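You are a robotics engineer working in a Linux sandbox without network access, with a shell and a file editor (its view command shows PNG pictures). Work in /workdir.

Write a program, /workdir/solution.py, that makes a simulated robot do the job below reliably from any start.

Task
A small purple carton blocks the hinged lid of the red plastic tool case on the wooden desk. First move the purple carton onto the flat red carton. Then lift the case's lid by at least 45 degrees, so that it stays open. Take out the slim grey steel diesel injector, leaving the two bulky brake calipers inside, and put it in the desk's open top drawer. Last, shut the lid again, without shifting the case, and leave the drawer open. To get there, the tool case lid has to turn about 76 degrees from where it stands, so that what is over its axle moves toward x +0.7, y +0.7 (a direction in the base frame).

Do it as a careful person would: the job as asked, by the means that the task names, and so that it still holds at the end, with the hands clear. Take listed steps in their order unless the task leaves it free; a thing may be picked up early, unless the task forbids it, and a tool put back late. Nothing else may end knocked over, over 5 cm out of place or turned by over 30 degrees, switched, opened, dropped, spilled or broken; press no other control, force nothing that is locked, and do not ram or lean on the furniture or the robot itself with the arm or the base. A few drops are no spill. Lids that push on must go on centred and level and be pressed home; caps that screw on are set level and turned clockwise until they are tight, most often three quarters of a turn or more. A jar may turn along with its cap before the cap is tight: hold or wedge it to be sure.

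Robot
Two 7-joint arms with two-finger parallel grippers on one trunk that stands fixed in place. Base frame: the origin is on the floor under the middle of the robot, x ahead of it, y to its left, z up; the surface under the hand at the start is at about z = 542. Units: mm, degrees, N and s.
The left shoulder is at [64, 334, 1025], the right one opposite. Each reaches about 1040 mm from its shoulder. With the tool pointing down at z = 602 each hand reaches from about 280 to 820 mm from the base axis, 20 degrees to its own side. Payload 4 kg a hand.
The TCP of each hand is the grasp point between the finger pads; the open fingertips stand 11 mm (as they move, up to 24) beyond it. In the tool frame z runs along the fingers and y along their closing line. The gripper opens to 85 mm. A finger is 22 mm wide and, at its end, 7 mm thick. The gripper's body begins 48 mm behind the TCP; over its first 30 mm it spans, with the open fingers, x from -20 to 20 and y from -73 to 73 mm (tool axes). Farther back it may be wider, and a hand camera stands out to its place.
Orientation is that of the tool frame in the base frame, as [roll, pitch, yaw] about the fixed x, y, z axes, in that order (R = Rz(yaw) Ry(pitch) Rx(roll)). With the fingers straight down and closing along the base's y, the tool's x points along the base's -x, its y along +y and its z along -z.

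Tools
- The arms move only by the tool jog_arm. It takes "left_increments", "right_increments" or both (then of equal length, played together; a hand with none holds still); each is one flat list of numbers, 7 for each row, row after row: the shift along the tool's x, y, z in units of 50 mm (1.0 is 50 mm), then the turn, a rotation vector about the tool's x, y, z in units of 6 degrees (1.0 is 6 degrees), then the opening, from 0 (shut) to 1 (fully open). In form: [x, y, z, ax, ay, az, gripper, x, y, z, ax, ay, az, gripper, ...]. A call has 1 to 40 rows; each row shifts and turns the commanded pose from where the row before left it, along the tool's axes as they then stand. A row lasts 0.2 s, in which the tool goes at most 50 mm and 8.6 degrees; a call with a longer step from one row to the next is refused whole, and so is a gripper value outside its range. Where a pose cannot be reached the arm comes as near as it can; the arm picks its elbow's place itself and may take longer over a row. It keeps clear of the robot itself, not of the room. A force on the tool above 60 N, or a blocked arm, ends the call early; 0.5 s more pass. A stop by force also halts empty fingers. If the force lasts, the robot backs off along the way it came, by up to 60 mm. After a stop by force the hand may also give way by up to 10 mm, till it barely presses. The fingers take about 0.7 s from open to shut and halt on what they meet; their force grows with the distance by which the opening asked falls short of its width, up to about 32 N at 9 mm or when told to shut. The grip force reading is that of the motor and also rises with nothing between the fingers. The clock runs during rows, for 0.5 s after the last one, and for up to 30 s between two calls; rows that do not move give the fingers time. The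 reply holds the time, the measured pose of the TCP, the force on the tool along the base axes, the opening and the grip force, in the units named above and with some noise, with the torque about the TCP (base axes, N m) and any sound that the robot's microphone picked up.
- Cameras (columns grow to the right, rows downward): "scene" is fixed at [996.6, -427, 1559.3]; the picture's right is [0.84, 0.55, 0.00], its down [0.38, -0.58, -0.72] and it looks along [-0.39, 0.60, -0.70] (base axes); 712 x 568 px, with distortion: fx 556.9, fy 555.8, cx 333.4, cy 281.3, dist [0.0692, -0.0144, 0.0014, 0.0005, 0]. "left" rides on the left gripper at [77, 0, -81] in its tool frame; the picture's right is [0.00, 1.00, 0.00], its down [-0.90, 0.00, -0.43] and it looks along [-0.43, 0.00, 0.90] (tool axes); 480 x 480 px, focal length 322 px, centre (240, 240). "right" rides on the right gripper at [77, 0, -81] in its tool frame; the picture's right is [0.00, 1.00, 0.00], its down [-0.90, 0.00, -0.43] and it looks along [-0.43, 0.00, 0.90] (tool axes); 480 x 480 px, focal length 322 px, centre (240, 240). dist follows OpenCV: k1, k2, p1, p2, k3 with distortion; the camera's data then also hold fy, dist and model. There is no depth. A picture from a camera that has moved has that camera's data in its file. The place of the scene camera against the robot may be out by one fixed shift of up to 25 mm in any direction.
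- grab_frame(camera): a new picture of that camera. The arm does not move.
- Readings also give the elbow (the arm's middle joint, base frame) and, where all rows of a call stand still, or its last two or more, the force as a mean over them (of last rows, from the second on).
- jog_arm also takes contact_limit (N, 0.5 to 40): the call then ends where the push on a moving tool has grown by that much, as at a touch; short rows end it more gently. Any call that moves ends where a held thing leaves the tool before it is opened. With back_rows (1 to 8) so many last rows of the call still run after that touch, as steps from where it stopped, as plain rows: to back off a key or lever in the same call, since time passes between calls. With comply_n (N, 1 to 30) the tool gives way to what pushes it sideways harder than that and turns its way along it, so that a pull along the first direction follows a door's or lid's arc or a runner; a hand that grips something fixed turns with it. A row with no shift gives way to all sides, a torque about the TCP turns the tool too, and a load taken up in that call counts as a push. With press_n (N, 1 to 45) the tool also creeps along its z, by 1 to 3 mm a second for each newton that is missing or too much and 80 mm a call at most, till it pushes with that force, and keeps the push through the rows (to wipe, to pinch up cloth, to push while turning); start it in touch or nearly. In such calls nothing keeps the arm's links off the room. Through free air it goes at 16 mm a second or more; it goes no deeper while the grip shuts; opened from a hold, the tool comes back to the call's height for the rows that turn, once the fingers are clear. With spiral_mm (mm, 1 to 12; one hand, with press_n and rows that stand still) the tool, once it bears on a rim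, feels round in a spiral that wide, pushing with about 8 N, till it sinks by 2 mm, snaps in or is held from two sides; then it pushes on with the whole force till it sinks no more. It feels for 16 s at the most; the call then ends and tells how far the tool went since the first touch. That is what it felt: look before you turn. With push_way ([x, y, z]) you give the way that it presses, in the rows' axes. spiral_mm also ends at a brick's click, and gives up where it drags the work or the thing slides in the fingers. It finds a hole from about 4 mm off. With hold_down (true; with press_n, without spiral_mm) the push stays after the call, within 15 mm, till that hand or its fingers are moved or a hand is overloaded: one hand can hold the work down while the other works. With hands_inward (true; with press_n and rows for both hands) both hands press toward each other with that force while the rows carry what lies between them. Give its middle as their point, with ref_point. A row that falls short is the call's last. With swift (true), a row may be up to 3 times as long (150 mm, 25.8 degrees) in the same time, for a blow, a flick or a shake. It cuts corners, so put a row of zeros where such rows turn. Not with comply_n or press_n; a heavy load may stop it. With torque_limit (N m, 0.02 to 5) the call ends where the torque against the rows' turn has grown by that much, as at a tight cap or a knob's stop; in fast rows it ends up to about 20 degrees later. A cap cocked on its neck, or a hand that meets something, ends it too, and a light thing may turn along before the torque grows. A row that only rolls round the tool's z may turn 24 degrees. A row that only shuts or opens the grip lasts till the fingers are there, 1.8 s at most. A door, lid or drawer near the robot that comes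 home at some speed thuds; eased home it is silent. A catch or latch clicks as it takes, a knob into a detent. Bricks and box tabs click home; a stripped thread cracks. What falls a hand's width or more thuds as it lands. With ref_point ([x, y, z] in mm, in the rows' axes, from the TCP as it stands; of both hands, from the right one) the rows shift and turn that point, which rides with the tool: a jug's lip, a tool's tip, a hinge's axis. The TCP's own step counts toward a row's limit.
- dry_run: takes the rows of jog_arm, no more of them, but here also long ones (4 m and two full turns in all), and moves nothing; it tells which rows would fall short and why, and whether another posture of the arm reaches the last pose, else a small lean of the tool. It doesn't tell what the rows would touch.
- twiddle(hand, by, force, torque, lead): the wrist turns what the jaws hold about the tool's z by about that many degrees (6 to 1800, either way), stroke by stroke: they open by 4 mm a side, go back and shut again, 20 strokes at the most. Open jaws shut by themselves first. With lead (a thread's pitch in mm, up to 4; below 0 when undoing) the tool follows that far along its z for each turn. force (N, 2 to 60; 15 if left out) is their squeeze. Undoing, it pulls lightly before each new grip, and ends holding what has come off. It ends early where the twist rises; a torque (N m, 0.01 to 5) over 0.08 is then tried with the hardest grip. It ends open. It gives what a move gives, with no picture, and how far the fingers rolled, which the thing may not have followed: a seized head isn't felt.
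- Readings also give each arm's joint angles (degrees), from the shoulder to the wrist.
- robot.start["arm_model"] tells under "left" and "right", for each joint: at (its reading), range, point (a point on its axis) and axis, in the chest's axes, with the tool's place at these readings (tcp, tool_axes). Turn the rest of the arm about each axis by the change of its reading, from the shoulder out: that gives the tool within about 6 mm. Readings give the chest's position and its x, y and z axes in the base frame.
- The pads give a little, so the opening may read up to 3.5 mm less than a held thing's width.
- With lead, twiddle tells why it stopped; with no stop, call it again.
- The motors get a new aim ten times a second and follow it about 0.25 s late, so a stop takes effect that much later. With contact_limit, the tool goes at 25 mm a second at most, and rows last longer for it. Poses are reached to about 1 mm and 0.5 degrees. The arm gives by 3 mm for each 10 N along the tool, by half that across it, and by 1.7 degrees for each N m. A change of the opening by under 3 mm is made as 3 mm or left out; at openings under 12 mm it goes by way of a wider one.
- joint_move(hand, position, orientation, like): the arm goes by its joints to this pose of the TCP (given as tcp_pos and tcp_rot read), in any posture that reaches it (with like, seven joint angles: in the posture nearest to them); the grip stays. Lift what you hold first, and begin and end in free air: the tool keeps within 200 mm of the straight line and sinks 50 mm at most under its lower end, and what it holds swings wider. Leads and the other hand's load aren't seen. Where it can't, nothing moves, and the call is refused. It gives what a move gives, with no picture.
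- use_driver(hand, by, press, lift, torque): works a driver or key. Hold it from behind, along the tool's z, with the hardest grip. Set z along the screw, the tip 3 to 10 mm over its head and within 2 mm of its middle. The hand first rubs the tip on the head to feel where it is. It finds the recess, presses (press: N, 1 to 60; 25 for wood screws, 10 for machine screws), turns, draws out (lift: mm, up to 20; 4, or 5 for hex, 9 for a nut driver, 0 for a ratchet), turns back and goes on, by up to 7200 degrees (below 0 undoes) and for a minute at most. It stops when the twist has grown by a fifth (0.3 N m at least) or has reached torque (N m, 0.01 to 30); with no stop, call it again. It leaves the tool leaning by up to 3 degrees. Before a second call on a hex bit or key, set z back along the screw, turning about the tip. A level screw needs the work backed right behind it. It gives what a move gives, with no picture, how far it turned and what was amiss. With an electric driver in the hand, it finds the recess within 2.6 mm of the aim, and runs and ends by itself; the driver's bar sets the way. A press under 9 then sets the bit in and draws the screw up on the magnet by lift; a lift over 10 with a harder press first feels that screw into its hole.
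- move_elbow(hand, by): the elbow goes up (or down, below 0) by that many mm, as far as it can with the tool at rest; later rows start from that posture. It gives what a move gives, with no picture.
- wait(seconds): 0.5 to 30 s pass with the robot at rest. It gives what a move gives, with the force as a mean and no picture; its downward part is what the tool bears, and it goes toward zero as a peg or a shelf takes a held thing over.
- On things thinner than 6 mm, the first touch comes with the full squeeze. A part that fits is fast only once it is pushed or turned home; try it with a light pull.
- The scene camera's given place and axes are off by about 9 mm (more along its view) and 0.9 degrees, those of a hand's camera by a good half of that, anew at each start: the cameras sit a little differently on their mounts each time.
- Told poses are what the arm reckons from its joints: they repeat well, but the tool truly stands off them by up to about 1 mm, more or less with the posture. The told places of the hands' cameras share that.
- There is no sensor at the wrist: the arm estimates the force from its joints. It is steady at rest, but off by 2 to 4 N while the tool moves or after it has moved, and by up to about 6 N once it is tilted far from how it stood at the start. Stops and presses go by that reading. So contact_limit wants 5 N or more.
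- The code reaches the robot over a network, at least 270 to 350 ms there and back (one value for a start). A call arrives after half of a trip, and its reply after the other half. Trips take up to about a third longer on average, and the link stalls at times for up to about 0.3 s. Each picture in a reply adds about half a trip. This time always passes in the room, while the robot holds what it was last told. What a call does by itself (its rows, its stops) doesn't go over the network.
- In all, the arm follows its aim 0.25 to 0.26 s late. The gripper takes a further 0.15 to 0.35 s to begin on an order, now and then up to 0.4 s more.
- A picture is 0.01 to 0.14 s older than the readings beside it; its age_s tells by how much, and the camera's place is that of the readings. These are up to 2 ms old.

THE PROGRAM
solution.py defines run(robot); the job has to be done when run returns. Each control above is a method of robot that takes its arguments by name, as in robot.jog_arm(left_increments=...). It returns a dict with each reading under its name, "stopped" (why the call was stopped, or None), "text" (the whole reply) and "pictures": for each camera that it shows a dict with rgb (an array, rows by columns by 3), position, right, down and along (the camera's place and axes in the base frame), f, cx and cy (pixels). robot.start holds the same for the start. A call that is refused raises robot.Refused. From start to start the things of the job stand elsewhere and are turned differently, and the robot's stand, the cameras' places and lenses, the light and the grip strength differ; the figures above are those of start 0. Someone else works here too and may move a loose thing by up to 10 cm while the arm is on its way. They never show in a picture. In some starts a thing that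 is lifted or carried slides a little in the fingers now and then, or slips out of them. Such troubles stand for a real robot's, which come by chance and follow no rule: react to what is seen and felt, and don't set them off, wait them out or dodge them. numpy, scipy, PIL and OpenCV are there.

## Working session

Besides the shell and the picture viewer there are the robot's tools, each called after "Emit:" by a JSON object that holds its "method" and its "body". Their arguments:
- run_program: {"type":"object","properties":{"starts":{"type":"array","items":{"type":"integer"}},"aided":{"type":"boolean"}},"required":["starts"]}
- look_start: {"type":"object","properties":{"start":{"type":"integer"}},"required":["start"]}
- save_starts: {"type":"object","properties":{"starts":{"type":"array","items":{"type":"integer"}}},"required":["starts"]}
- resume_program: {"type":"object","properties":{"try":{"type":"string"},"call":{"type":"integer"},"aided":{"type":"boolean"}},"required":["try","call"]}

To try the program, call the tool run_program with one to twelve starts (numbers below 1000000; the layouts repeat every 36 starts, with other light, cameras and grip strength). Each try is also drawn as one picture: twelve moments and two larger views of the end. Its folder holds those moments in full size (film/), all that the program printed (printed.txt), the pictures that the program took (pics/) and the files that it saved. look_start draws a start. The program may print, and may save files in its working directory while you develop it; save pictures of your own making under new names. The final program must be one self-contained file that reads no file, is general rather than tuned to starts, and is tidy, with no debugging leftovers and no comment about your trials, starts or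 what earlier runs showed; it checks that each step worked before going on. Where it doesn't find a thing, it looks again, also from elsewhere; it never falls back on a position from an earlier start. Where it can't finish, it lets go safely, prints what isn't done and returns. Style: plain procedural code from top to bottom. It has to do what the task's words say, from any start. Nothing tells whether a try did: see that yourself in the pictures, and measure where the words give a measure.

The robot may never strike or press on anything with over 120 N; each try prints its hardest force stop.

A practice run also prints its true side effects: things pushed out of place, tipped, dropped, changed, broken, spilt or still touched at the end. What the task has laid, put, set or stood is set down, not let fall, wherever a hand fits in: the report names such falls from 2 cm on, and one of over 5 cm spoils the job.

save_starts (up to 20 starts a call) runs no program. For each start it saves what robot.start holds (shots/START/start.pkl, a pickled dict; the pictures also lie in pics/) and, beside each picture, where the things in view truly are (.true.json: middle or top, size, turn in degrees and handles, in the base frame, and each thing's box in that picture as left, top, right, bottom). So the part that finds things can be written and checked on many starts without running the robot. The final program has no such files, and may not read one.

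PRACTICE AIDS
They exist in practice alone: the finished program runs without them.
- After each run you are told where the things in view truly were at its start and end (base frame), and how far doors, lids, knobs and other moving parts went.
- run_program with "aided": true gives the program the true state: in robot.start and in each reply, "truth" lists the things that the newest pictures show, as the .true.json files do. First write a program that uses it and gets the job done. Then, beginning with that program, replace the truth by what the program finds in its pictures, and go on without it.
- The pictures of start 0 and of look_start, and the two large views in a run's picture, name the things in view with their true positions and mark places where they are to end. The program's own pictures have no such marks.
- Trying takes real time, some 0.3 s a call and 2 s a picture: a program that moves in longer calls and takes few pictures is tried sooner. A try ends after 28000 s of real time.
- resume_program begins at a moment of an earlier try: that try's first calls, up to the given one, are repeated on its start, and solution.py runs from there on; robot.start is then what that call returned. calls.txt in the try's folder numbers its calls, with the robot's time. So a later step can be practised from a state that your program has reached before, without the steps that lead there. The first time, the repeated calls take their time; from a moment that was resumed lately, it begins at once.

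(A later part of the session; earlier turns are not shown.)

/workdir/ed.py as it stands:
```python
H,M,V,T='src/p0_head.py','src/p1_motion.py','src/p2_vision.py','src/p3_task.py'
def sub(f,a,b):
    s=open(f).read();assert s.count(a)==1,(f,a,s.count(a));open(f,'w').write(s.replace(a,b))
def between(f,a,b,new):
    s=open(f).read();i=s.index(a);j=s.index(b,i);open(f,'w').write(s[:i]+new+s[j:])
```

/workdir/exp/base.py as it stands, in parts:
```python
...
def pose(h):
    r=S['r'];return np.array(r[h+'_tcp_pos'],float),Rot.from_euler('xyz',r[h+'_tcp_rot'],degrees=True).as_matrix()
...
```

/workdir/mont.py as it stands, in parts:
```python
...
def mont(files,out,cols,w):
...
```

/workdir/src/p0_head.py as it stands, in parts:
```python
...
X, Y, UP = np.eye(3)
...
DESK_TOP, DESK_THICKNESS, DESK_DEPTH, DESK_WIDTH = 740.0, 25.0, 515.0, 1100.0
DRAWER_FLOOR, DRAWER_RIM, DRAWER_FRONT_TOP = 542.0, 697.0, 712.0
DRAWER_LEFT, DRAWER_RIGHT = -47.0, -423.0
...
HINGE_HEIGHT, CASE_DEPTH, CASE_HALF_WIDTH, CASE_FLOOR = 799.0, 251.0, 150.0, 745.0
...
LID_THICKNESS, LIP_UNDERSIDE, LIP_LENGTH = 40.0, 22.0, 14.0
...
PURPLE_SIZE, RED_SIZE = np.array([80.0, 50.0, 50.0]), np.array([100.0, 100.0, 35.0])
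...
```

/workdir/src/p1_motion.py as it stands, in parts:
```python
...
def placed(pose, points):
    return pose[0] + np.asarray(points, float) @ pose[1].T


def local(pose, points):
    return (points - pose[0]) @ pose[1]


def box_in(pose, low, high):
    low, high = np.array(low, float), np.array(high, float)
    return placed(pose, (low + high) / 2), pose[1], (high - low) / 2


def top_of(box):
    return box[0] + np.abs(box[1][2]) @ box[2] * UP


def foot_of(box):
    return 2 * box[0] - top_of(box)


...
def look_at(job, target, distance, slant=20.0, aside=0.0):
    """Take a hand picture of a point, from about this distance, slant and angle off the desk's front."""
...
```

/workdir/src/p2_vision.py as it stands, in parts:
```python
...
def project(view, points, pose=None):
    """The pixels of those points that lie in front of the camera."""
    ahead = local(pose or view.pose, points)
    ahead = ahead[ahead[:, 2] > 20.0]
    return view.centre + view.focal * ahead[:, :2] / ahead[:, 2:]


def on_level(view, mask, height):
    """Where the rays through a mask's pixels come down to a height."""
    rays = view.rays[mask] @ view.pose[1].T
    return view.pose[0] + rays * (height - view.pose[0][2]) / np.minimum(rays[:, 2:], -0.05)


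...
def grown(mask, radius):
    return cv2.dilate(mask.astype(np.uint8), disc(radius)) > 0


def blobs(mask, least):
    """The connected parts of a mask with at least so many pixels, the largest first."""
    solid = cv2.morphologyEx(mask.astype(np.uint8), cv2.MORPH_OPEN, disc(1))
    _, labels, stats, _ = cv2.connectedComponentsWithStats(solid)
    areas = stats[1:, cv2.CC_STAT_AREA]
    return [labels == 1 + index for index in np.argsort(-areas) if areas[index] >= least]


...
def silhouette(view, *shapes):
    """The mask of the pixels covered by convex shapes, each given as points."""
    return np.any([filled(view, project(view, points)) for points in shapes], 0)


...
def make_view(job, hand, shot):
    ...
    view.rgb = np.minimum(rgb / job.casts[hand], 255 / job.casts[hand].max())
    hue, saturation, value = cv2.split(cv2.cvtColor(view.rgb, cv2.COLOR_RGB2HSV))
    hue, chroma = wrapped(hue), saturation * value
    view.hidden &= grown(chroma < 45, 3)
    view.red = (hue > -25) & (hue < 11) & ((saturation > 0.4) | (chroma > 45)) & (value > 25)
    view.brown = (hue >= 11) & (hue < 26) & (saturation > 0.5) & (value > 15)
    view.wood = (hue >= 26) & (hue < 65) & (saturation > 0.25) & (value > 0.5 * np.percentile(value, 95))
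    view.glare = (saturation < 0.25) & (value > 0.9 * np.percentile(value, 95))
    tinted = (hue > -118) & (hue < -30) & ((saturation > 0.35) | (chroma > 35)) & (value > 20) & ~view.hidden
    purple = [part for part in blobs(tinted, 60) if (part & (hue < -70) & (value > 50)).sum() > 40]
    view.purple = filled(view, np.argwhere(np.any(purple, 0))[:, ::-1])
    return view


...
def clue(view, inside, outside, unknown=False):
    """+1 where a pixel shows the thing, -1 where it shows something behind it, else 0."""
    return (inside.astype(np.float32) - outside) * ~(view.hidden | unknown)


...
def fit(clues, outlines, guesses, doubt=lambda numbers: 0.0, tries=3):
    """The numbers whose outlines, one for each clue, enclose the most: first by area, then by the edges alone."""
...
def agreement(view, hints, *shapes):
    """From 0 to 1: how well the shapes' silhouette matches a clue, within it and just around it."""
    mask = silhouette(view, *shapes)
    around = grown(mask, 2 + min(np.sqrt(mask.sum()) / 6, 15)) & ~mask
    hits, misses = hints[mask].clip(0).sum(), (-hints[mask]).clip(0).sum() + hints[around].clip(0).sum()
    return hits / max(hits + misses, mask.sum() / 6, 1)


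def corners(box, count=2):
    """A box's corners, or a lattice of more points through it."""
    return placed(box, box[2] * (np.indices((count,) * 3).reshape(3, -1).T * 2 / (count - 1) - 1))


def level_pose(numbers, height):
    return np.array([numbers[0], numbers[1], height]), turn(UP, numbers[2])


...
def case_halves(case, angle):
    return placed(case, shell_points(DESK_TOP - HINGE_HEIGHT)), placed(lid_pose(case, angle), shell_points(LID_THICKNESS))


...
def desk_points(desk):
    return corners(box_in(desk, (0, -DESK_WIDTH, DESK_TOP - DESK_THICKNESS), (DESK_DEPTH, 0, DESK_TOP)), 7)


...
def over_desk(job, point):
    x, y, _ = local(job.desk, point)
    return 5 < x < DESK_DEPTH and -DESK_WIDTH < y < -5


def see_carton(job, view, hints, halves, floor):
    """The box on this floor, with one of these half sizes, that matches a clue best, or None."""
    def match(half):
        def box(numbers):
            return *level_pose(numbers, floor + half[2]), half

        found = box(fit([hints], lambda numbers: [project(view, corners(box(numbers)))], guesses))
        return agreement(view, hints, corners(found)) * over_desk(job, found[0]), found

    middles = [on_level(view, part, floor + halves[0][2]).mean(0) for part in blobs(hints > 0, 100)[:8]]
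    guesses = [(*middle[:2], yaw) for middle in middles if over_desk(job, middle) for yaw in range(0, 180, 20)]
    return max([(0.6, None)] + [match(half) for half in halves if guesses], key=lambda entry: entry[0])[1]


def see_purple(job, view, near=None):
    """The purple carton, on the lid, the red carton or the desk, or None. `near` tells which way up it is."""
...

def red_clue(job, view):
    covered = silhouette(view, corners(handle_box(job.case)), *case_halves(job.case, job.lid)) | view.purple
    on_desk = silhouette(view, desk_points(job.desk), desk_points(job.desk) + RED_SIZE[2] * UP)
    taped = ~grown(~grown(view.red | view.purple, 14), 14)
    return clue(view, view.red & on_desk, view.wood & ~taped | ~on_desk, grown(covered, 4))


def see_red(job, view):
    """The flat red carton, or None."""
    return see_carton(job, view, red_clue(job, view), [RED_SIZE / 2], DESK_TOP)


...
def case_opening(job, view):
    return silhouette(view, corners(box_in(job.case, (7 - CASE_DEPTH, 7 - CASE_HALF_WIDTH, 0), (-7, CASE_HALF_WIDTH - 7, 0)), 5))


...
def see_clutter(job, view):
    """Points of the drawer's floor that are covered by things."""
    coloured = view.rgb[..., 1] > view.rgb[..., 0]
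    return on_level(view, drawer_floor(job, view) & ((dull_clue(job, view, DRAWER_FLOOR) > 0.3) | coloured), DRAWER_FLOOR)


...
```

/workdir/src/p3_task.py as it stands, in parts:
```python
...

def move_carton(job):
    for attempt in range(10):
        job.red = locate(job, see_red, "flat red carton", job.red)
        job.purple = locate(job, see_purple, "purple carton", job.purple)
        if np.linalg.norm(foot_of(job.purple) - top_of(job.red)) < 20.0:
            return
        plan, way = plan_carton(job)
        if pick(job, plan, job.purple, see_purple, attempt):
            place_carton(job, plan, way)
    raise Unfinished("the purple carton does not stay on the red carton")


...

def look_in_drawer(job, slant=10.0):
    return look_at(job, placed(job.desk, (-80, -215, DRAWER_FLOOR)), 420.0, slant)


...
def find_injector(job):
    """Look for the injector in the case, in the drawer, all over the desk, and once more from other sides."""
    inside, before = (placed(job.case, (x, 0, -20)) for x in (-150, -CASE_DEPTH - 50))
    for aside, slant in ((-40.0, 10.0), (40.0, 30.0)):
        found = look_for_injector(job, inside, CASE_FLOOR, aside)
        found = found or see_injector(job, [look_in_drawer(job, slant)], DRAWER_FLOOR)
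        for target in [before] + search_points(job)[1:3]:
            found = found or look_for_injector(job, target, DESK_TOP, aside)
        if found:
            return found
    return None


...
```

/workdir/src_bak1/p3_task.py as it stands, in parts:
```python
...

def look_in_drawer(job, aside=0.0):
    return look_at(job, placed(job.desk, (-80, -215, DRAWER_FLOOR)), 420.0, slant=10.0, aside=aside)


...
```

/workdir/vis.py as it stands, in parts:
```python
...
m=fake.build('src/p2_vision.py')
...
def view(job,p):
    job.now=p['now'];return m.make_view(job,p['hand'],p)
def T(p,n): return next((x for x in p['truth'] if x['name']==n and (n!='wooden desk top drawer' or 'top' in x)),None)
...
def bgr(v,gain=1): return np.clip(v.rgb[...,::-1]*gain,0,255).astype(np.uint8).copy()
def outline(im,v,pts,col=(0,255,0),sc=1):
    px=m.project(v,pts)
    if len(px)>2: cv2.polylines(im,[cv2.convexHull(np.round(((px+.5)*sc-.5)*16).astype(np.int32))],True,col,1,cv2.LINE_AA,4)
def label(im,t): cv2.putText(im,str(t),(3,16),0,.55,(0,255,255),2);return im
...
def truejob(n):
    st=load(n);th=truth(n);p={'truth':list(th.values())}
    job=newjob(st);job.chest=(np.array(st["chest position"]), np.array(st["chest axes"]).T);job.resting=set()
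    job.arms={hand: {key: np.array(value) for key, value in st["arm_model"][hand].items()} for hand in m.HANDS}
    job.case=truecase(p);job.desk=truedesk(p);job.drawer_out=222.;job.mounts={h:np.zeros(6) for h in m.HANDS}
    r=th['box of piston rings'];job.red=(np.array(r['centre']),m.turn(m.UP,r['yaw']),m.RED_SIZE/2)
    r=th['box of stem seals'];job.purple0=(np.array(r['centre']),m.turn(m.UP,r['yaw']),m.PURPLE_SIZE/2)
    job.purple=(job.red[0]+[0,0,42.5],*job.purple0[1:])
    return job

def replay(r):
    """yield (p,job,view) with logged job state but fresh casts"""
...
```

View /tmp/m.png

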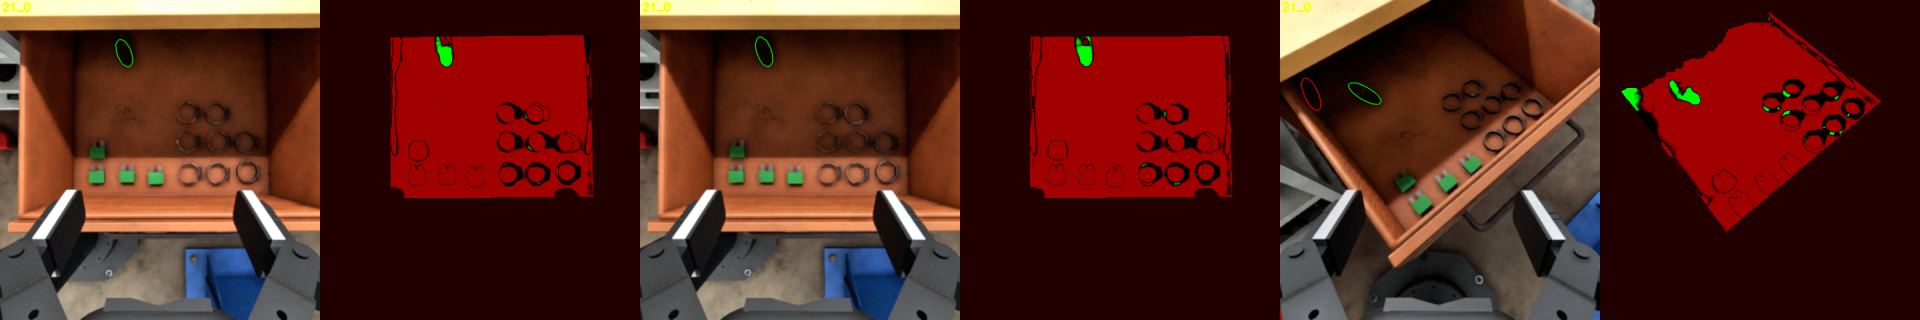

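```bash
cd /workdir && export OMP_NUM_THREADS=1 && python3 - <<'E'
from ed import *
between(V,'def dull_clue(job, view, floor):','def see_clutter','''def drawer_at(job, view, height):
    """The mask of the drawer's inside at this height, as far as it shows past the rim and the desk."""
    level, rim = (corners(box_in(job.desk, (-job.drawer_out, DRAWER_RIGHT, z), (150, DRAWER_LEFT, z)), 5)
                  for z in (height, DRAWER_RIM))
    return silhouette(view, level) & ~grown(~silhouette(view, rim) | silhouette(view, desk_points(job.desk)), 5)


def dull_clue(job, view, floor):
    """Positive for small things that have less colour than the floor around them, which lies at this height."""
    chroma = cv2.GaussianBlur(view.rgb[..., 0] - view.rgb[..., 2], (0, 0), 0.8)
    if floor == CASE_FLOOR:
        clear = case_opening(job, view)
    elif floor == DESK_TOP:
        clear = silhouette(view, desk_points(job.desk)) & ~silhouette(view, *case_halves(job.case, job.lid))
    else:
        clear = drawer_at(job, view, DRAWER_FLOOR + 20)
        chroma *= drawer_at(job, view, DRAWER_RIM)
    width = int(45.0 * view.focal / max(view.pose[0][2] - floor - 40.0, 80.0))
    ground = cv2.morphologyEx(chroma, cv2.MORPH_CLOSE, np.ones((width | 1,) * 2, np.uint8))
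    return np.clip(2.75 - 5 * chroma / np.maximum(ground, 1), -1, 1) * (clear & (ground > 10) & ~view.hidden)


''')
between(V,'def see_clutter','def clutter_mask','''def see_clutter(job, view):
    """Points of the drawer's floor that are covered by things."""
    coloured = (view.rgb[..., 1] > view.rgb[..., 0]) & drawer_at(job, view, DRAWER_FLOOR + 20)
    return on_level(view, (dull_clue(job, view, DRAWER_FLOOR) > 0.3) | coloured, DRAWER_FLOOR)


''')
between(V,'''    if floor == CASE_FLOOR:
        clear = case_opening(job, view)
    elif floor == DESK_TOP:
        clear = silhouette(view, desk_points(job.desk)) & ~silhouette(view, *case_halves(job.case, job.lid))
    else:
        clear = drawer_floor''','    others = job.calipers','    hints = dull_clue(job, view, floor)\n')
E
python3 t_fp.py | awk '{print}' | grep -v "ag 0.9. err [0-9]* rest 0 |$"
```

```text
020_start79 in ag 0.96 err 3 rest 0.0 |
021_start0 in ag 0.84 err 24 rest 0 | in ag 0.88 err 38 rest 0 | in ag 0.83 err 4 rest 0.84 |
022_start15 OUT ag 0.00 err None rest None | OUT ag 0.00 err None rest None |
022_start22 OUT ag 0.00 err None rest None |
022_start8 OUT ag 0.00 err None rest None | OUT ag 0.00 err None rest None |
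026_start116 OUT ag 0.00 err None rest None |
```

View /tmp/m.png

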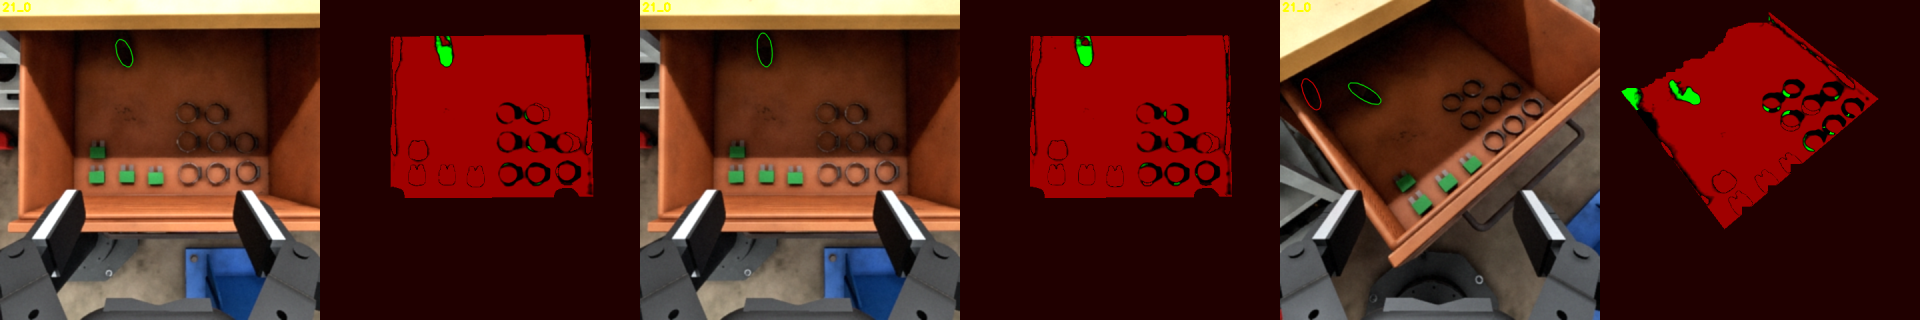

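```bash
cd /workdir && export OMP_NUM_THREADS=1 && python3 - <<'E'
from ed import *
sub(T,'''def look_in_drawer(job, slant=10.0):
    return look_at(job, placed(job.desk, (-80, -215, DRAWER_FLOOR)), 420.0, slant)''','''def look_in_drawer(job, aside=0.0):
    return look_at(job, placed(job.desk, (-80, -215, DRAWER_FLOOR)), 420.0, slant=10.0, aside=aside)''')
sub(T,'''    for aside, slant in ((-40.0, 10.0), (40.0, 30.0)):''','''    for aside in (-40.0, 40.0):''')
sub(T,'look_in_drawer(job, slant)','look_in_drawer(job, max(aside, 0.0))')
E
cat > t_p2.py <<'E'
from vis import *
import os
ims=[]
for d in sorted(glob.glob('runs/026_*')):
    r=d[5:]
    pics,get=replay(r);last=None
    for p in pics:
        if not('move_carton' in p['tag'] and 'locate' in p['tag']): continue
        t=T(p,'box of stem seals')
        if not t or t.get('tilt',0)<3: continue
        job,v=get(p)
        px=m.project(v,np.array([t['centre']]))
        if not len(px) or np.abs(px-240).max()>110: continue
        key=tuple(np.round(t['centre']))+tuple(np.round(v.pose[0]/20))
        if key==last: continue
        last=key
        b=m.see_purple(job,v);im=bgr(v)
        if b: outline(im,v,m.corners(b))
        print(r,p['n'],t['centre'],t.get('tilt'),t['yaw'],b and (b[0]-t['centre']).round(),b and b[2])
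        x,y=px[0].astype(int);ims.append(label(cv2.resize(im[y-110:y+110,x-110:x+110],(320,320)),'%s %d t%d'%(r[9:],p['n'],t['tilt'])))
mont(ims[:36],'/tmp/m.png',6,320)
E
python3 t_p2.py
```

```text
026_start109 37 [663.0, 166.0, 765.0] 90 -124.0 [ -6. -27.  15.] [25. 25. 40.]
026_start109 56 [663.0, 166.0, 765.0] 90 -124.0 [-19. -18.  15.] [25. 25. 40.]
026_start109 68 [661.0, 155.0, 765.0] 90 -125.0 [-18. -14.  15.] [25. 25. 40.]
026_start109 76 [661.0, 155.0, 765.0] 90 -125.0 [-19. -17.  15.] [25. 25. 40.]
026_start109 96 [654.0, 147.0, 765.0] 90 -126.0 [ -7. -21.  15.] [25. 25. 40.]
026_start109 124 [650.0, 138.0, 765.0] 90 -126.0 [-6. -9.  0.] [40. 25. 25.]
026_start109 133 [650.0, 138.0, 765.0] 90 -126.0 [ -7. -20.  15.] [25. 25. 40.]
026_start109 141 [650.0, 138.0, 765.0] 90 -126.0 [ -6. -21.  15.] [25. 25. 40.]
026_start109 161 [650.0, 128.0, 765.0] 90 -128.0 [-5. -7.  0.] [40. 25. 25.]
026_start109 177 [650.0, 128.0, 765.0] 90 -128.0 [ -7. -20.  15.] [25. 25. 40.]
026_start109 188 [651.0, 130.0, 765.0] 90 -137.0 [-15. -13.  15.] [25. 25. 40.]
026_start109 196 [651.0, 130.0, 765.0] 90 -137.0 [ -9. -20.  15.] [25. 25. 40.]
026_start109 202 [654.0, 208.0, 765.0] 90 -135.0 [-3. -0.  0.] [40. 25. 25.]
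026_start109 221 [562.0, 255.0, 800.0] 90 -133.0 [-13. -21.  15.] [25. 25. 40.]
026_start109 223 [562.0, 255.0, 800.0] 90 -133.0 [-2. -3.  0.] [40. 25. 25.]
026_start110 39 [697.0, -316.0, 784.0] 35 -36.0 [  1.   7. -19.] [40. 25. 25.]
026_start110 50 [697.0, -316.0, 784.0] 35 -36.0 [  4.   1. -19.] [40. 25. 25.]
026_start110 64 [707.0, -318.0, 781.0] 29 -35.0 [  6.   1. -16.] [40. 25. 25.]
026_start112 41 [762.0, -375.0, 765.0] 90 180.0 None None
026_start112 47 [762.0, -375.0, 765.0] 90 180.0 [-3. -0.  0.] [40. 25. 25.]
026_start112 80 [626.0, -274.0, 800.0] 90 179.0 None None
026_start112 84 [626.0, -274.0, 800.0] 90 179.0 [-20.  -2.  15.] [25. 25. 40.]
026_start113 39 [683.0, 186.0, 800.0] 3 170.0 [ 18.   1. -20.] [25. 25. 40.]
026_start113 43 [683.0, 186.0, 800.0] 3 170.0 [ 17.  14. -35.] [40. 25. 25.]
026_start113 51 [684.0, 188.0, 799.0] 6 169.0 [ 27.  11. -34.] [40. 25. 25.]
026_start113 53 [684.0, 188.0, 799.0] 6 169.0 [  1.  18. -34.] [40. 25. 25.]
026_start113 61 [684.0, 190.0, 799.0] 12 176.0 [ 25.  11. -34.] [40. 25. 25.]
026_start113 63 [684.0, 190.0, 799.0] 12 176.0 [ 16.  12. -34.] [40. 25. 25.]
026_start113 71 [696.0, 196.0, 797.0] 22 -160.0 [  7.  -1. -17.] [25. 25. 40.]
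026_start113 73 [696.0, 196.0, 797.0] 22 -160.0 [ 14.   2. -17.] [25. 25. 40.]
026_start113 81 [696.0, 196.0, 797.0] 22 -160.0 [ 14.   3. -17.] [25. 25. 40.]
026_start113 83 [696.0, 196.0, 797.0] 22 -160.0 [ 12.  10. -32.] [40. 25. 25.]
026_start113 91 [718.0, 188.0, 765.0] 90 -135.0 [-1.  2.  0.] [40. 25. 25.]
026_start113 93 [718.0, 188.0, 765.0] 90 -135.0 [-28. -21.  15.] [25. 25. 40.]
026_start113 101 [718.0, 188.0, 765.0] 90 -135.0 [-2.  2.  0.] [40. 25. 25.]
026_start113 103 [718.0, 188.0, 765.0] 90 -135.0 [-2.  2.  0.] [40. 25. 25.]
026_start113 111 [718.0, 188.0, 765.0] 90 -135.0 [-2.  2.  0.] [40. 25. 25.]
026_start113 113 [718.0, 188.0, 765.0] 90 -135.0 None None
026_start113 115 [718.0, 188.0, 765.0] 90 -135.0 None None
026_start113 119 [718.0, 188.0, 765.0] 90 -135.0 None None
026_start113 123 [718.0, 188.0, 765.0] 90 -135.0 [-3.  2.  0.] [40. 25. 25.]
026_start113 140 [626.0, 221.0, 800.0] 90 -105.0 [-3.  3.  0.] [40. 25. 25.]
026_start113 142 [626.0, 221.0, 800.0] 90 -105.0 [-15. -22.  15.] [25. 25. 40.]
026_start113 149 [626.0, 221.0, 800.0] 90 -105.0 [-3.  3.  0.] [40. 25. 25.]
026_start113 151 [626.0, 221.0, 800.0] 90 -105.0 [-25. -32.  15.] [25. 25. 40.]
026_start113 159 [626.0, 221.0, 800.0] 90 -105.0 [-3.  3.  0.] [40. 25. 25.]
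026_start113 161 [626.0, 221.0, 800.0] 90 -105.0 [-3.  1.  0.] [40. 25. 25.]
026_start115 38 [753.0, 148.0, 810.0] 73 -69.0 [ 21.  -7. -30.] [25. 25. 40.]
026_start115 45 [753.0, 148.0, 810.0] 73 -69.0 [ 17.   9. -45.] [40. 25. 25.]
026_start115 55 [750.0, 147.0, 809.0] 70 -72.0 [ 18. -11. -29.] [25. 25. 40.]
026_start115 57 [750.0, 147.0, 809.0] 70 -72.0 [ 13.   8. -44.] [40. 25. 25.]
026_start115 60 [750.0, 147.0, 809.0] 70 -72.0 [ 18. -11. -29.] [25. 25. 40.]
026_start115 62 [750.0, 147.0, 809.0] 70 -72.0 [ 13.   7. -44.] [40. 25. 25.]
026_start115 70 [750.0, 147.0, 809.0] 71 -74.0 [ 19. -11. -29.] [25. 25. 40.]
026_start115 72 [750.0, 147.0, 809.0] 71 -74.0 [ 19.  12. -44.] [40. 25. 25.]
026_start115 80 [751.0, 145.0, 808.0] 73 -70.0 [ 19.  -9. -28.] [25. 25. 40.]
026_start115 82 [751.0, 145.0, 808.0] 73 -70.0 [ 16.  12. -43.] [40. 25. 25.]
026_start115 90 [738.0, 149.0, 765.0] 90 -75.0 [-4. -2.  0.] [40. 25. 25.]
026_start115 92 [738.0, 149.0, 765.0] 90 -75.0 [-6. -0.  0.] [40. 25. 25.]
026_start115 100 [738.0, 149.0, 765.0] 90 -75.0 [-6. -0.  0.] [40. 25. 25.]
026_start115 102 [738.0, 149.0, 765.0] 90 -75.0 [-14.  -6.   0.] [40. 25. 25.]
026_start115 110 [738.0, 149.0, 765.0] 90 -75.0 [1. 0. 0.] [40. 25. 25.]
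026_start115 112 [738.0, 149.0, 765.0] 90 -75.0 [-18. -17.  15.] [25. 25. 40.]
026_start115 120 [739.0, 145.0, 765.0] 90 -75.0 [-7.  1.  0.] [40. 25. 25.]
026_start115 122 [739.0, 145.0, 765.0] 90 -75.0 [-18. -13.   0.] [40. 25. 25.]
026_start115 130 [739.0, 145.0, 765.0] 90 -75.0 [-7.  1.  0.] [40. 25. 25.]
026_start115 132 [739.0, 145.0, 765.0] 90 -75.0 [-19. -19.  15.] [25. 25. 40.]
026_start115 138 [739.0, 145.0, 765.0] 90 -75.0 [0. 1. 0.] [40. 25. 25.]
026_start115 140 [739.0, 145.0, 765.0] 90 -75.0 [-19. -19.  15.] [25. 25. 40.]
026_start115 148 [739.0, 146.0, 765.0] 90 -75.0 [-7.  0.  0.] [40. 25. 25.]
026_start115 150 [739.0, 146.0, 765.0] 90 -75.0 [-18. -18.  15.] [25. 25. 40.]
026_start115 159 [739.0, 146.0, 765.0] 90 -75.0 [-1. -0.  0.] [40. 25. 25.]
026_start115 161 [739.0, 146.0, 765.0] 90 -75.0 [-18. -19.  15.] [25. 25. 40.]
026_start115 171 [739.0, 146.0, 765.0] 90 -75.0 [-7.  0.  0.] [40. 25. 25.]
026_start115 173 [739.0, 146.0, 765.0] 90 -75.0 [-19. -20.  15.] [25. 25. 40.]
026_start115 181 [739.0, 146.0, 765.0] 90 -75.0 [1. 0. 0.] [40. 25. 25.]
026_start115 183 [739.0, 146.0, 765.0] 90 -75.0 [-19. -20.  15.] [25. 25. 40.]
026_start115 195 [735.0, 153.0, 765.0] 90 -75.0 [-0.  2.  0.] [40. 25. 25.]
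026_start115 197 [735.0, 153.0, 765.0] 90 -75.0 None None
026_start115 199 [735.0, 153.0, 765.0] 90 -75.0 [-1.  1.  0.] [40. 25. 25.]
026_start115 201 [735.0, 153.0, 765.0] 90 -75.0 [-14.  -4.   0.] [40. 25. 25.]
026_start115 209 [735.0, 153.0, 765.0] 90 -75.0 [-0.  2.  0.] [40. 25. 25.]
026_start115 211 [735.0, 153.0, 765.0] 90 -75.0 [-19. -17.  15.] [25. 25. 40.]
026_start115 217 [735.0, 153.0, 765.0] 90 -75.0 [-0.  2.  0.] [40. 25. 25.]
026_start115 219 [735.0, 153.0, 765.0] 90 -75.0 [-19. -18.  15.] [25. 25. 40.]
026_start115 229 [740.0, 147.0, 765.0] 90 -74.0 [-7.  0.  0.] [40. 25. 25.]
026_start115 231 [740.0, 147.0, 765.0] 90 -74.0 [-16.  -9.   0.] [40. 25. 25.]
026_start115 239 [740.0, 147.0, 765.0] 90 -74.0 [-6.  0.  0.] [40. 25. 25.]
026_start115 241 [740.0, 147.0, 765.0] 90 -74.0 [-18. -20.  15.] [25. 25. 40.]
026_start115 247 [740.0, 147.0, 765.0] 90 -74.0 [-6.  0.  0.] [40. 25. 25.]
026_start115 249 [740.0, 147.0, 765.0] 90 -74.0 [-19. -20.  15.] [25. 25. 40.]
026_start115 261 [740.0, 147.0, 765.0] 90 -74.0 [-7.  0.  0.] [40. 25. 25.]
026_start115 263 [740.0, 147.0, 765.0] 90 -74.0 [-17. -19.  15.] [25. 25. 40.]
```

View /tmp/m.png

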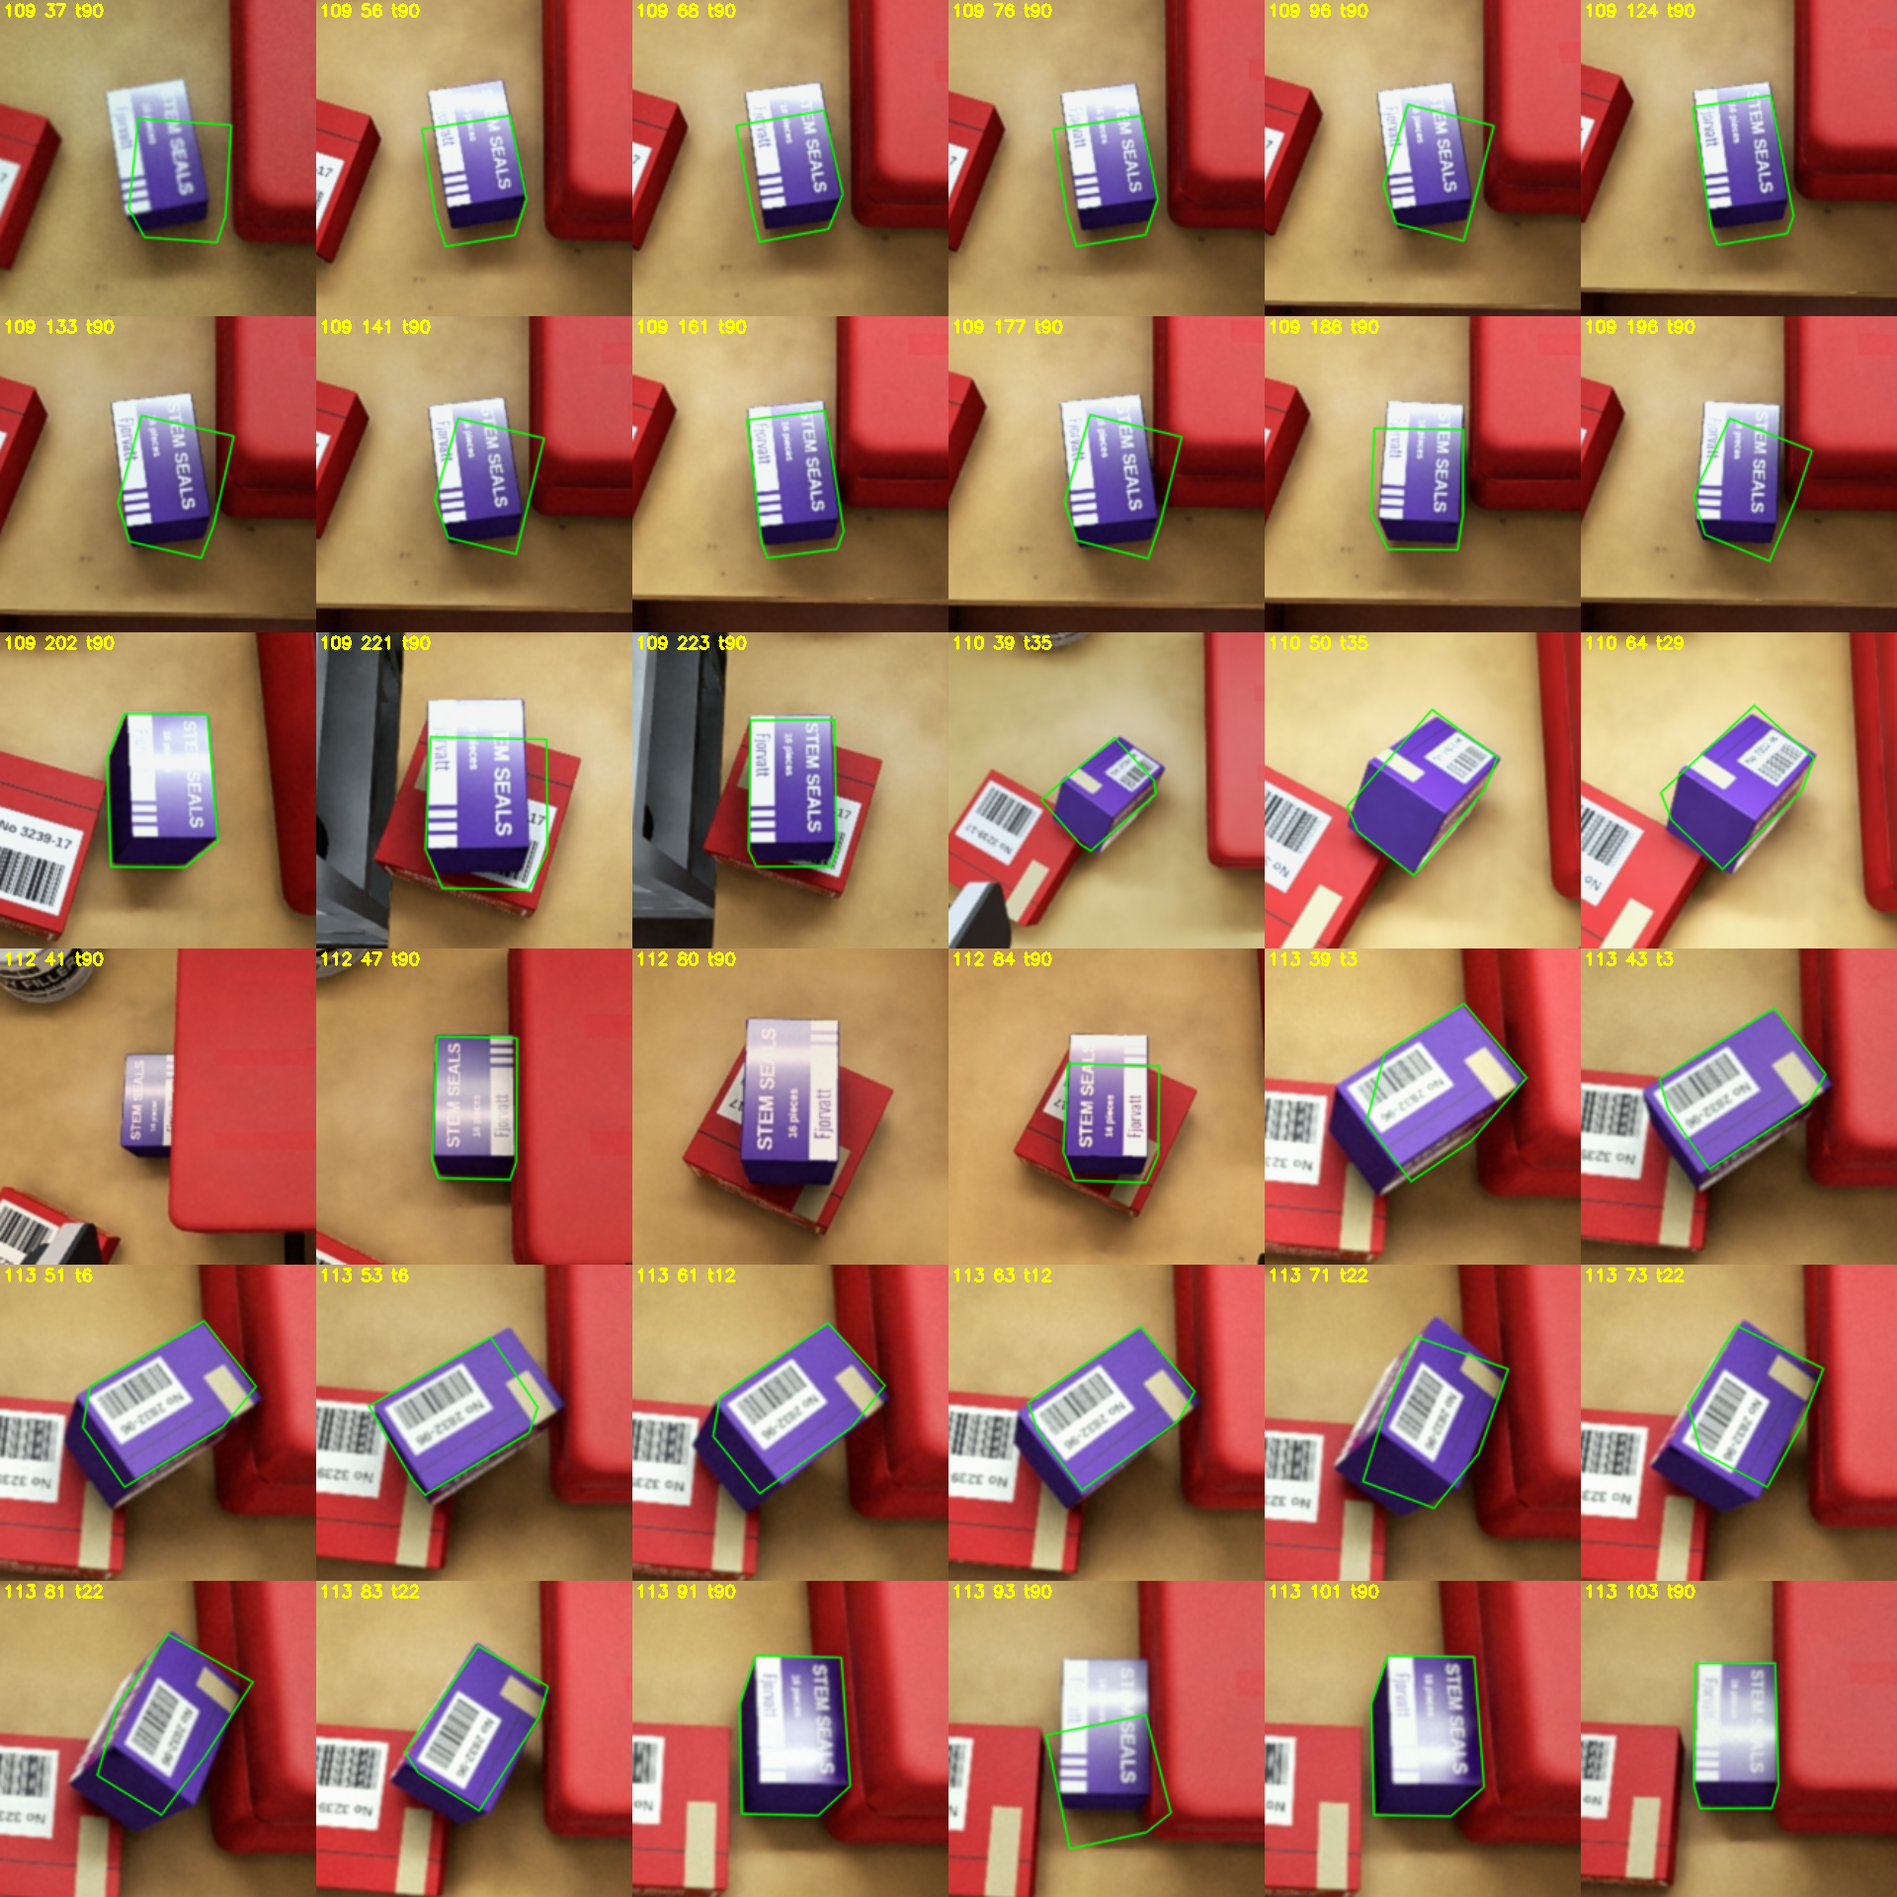

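```bash
cd /workdir && export OMP_NUM_THREADS=1 && python3 - <<'E'
from ed import *
between(V,'def see_carton(','def red_clue','''def see_carton(job, view, hints, half, floor):
    """How well the best box of this half size on this floor matches a clue, and the box if it does so well enough."""
    def box(numbers):
        return *level_pose(numbers, floor + half[2]), half

    middles = [on_level(view, part, floor + half[2]).mean(0) for part in blobs(hints > 0, 100)[:8]]
    guesses = [(*middle[:2], yaw) for middle in middles if over_desk(job, middle) for yaw in range(0, 180, 20)]
    if not guesses:
        return 0.0, None
    found = box(fit([hints], lambda numbers: [project(view, corners(box(numbers)))], guesses))
    match = agreement(view, hints, corners(found)) * over_desk(job, found[0])
    return (match, found) if match > 0.6 else (0.0, None)


def purple_floors(job, view):
    """The heights on which the purple carton may stand, to judge by where it shows."""
    floors = [DESK_TOP]
    lid = box_in(job.case, (-CASE_DEPTH, -CASE_HALF_WIDTH, 0), (0, CASE_HALF_WIDTH, LID_THICKNESS))
    for support in (job.red, lid):
        top = top_of(support)[2]
        middle = on_level(view, view.purple, top + 0.7 * PURPLE_SIZE[2]).mean(0)
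        beyond = np.max(np.abs(local(support, middle))[:2] - support[2][:2])
        if beyond < 0:
            return [top]
        if beyond < PURPLE_SIZE[0] / 2 and support is job.red:
            floors += [(top + DESK_TOP) / 2, top]
    return floors


def see_purple(job, view, near=None):
    """The purple carton, on the lid, the red carton or the desk, or None. `near` tells how it stands."""
    if view.purple.sum() < 300:
        return None
    lying, on_end = PURPLE_SIZE / 2, PURPLE_SIZE[::-1] / 2
    results = []
    for floor, half in [(foot_of(near)[2], near[2])] if near else product(purple_floors(job, view), (lying, on_end)):
        spread = on_level(view, view.purple, floor + 2 * half[2])
        printed_sides = silhouette(view, np.vstack([spread, spread - 1.6 * half[2] * UP]))
        match, box = see_carton(job, view, clue(view, view.purple, ~(printed_sides | view.pale)), half, floor)
        results.append((match * (1.0 if half is lying else 0.9), box))
    return max(results, key=lambda result: result[0])[1]


''')
sub(V,'see_carton(job, view, red_clue(job, view), [RED_SIZE / 2], DESK_TOP)','see_carton(job, view, red_clue(job, view), RED_SIZE / 2, DESK_TOP)[1]')
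sub(V,'    tinted = (hue','    view.pale = (saturation < 0.35) & (value > 0.6 * np.percentile(value, 95)) & ~view.wood & ~view.red\n    tinted = (hue')
E
python3 t_p2.py | awk '{print $1,$2,$6,$8,$9,$10,$11,$12,$13,$14}' | sed 's/026_start//' | column -c 200
```

```text
bash: column: command not found
```

```bash
cd /workdir && export OMP_NUM_THREADS=1 && sed -i "s/print(r,p\['n'\],t\['centre'\].*/print('%s:%d t%d %s%s'%(r[9:],p['n'],t['tilt'],b and (b[0]-t['centre']).round().astype(int),' END' if b and b[2][2]>30 else ''),end='; ')/" t_p2.py && python3 t_p2.py; echo; python3 t_all.py '020_*' '021_*'
```

```text
109:37 t90 [0 2 0]; 109:56 t90 [0 1 0]; 109:68 t90 [-1  1  0]; 109:76 t90 [-1  1  0]; 109:96 t90 [0 1 0]; 109:124 t90 [0 0 0]; 109:133 t90 [1 1 0]; 109:141 t90 [1 1 0]; 109:161 t90 [0 0 0]; 109:177 t90 [1 0 0]; 109:188 t90 [0 0 0]; 109:196 t90 [-1  0  0]; 109:202 t90 [-2  0  0]; 109:221 t90 [ 0 -1  0]; 109:223 t90 [ 0 -2  0]; 110:39 t35 [-7 -2 16]; 110:50 t35 [-6  2 -2]; 110:64 t29 [-4  2  2]; 112:41 t90 None; 112:47 t90 [-2  0  0]; 112:80 t90 [2 1 0]; 112:84 t90 [1 0 0]; 113:39 t3 [-1  2  0]; 113:43 t3 [-2  3  0]; 113:51 t6 [-2  2  1]; 113:53 t6 [-1  3  1]; 113:61 t12 [-4  1  1]; 113:63 t12 [-2  1  1]; 113:71 t22 [-5 -1  3]; 113:73 t22 [-4 -4  3]; 113:81 t22 [-5 -1  3]; 113:83 t22 [-4 -4  3]; 113:91 t90 [-1  2  0]; 113:93 t90 [-3  3  0]; 113:101 t90 [-2  2  0]; 113:103 t90 [-2  3  0]; 113:111 t90 [-1  2  0]; 113:113 t90 [-2  4  0]; 113:115 t90 [-8 12  0]; 113:119 t90 [-2  4  0]; 113:123 t90 [-2  3  0]; 113:140 t90 [-2  4  0]; 113:142 t90 [-2  4  0]; 113:149 t90 [-2  4  0]; 113:151 t90 [-2  4  0]; 113:159 t90 [-2  4  0]; 113:161 t90 [-2  3  0]; 115:38 t73 [  6   2 -10]; 115:45 t73 [  6   8 -10]; 115:55 t70 [ 2 -2 -9]; 115:57 t70 [ 6  7 -9]; 115:60 t70 [ 2 -2 -9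]; 115:62 t70 [ 6  7 -9]; 115:70 t71 [ 3 -2 -9]; 115:72 t71 [ 7  8 -9]; 115:80 t73 [ 2 -1 -8]; 115:82 t73 [ 6 10 -8]; 115:90 t90 [2 0 0]; 115:92 t90 [1 1 0]; 115:100 t90 [1 0 0]; 115:102 t90 [2 0 0]; 115:110 t90 [1 1 0]; 115:112 t90 [6 1 0]; 115:120 t90 [1 1 0]; 115:122 t90 [1 0 0]; 115:130 t90 [1 1 0]; 115:132 t90 [5 0 0]; 115:138 t90 [1 1 0]; 115:140 t90 [1 0 0]; 115:148 t90 [1 1 0]; 115:150 t90 [-16 -19  15] END; 115:159 t90 [1 1 0]; 115:161 t90 [-16 -18  15] END; 115:171 t90 [1 0 0]; 115:173 t90 [-17 -20  15] END; 115:181 t90 [1 1 0]; 115:183 t90 [ 2 -1  0]; 115:195 t90 [0 2 0]; 115:197 t90 [-17 -21  15] END; 115:199 t90 [-1  1  0]; 115:201 t90 [2 1 0]; 115:209 t90 [0 2 0]; 115:211 t90 [2 1 0]; 115:217 t90 [0 2 0]; 115:219 t90 [2 1 0]; 115:229 t90 [1 1 0]; 115:231 t90 [ 1 -1  0]; 115:239 t90 [1 0 0]; 115:241 t90 [ 5 -1  0]; 115:247 t90 [1 1 0]; 115:249 t90 [ 1 -1  0]; 115:261 t90 [1 1 0]; 115:263 t90 [-16 -18  15] END; Traceback (most recent call last):
  File "/workdir/t_all.py", line 39, in <module>
    note('inj%d'%fl,err(m.see_injector(job,[v],fl),t))
                        ~~~~~~~~~~~~~~^^^^^^^^^^^^
  File "all", line 843, in see_injector
  File "all", line 821, in injector_clue
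  File "all", line 805, in clutter_mask
AttributeError: 'types.SimpleNamespace' object has no attribute 'clutter'
```

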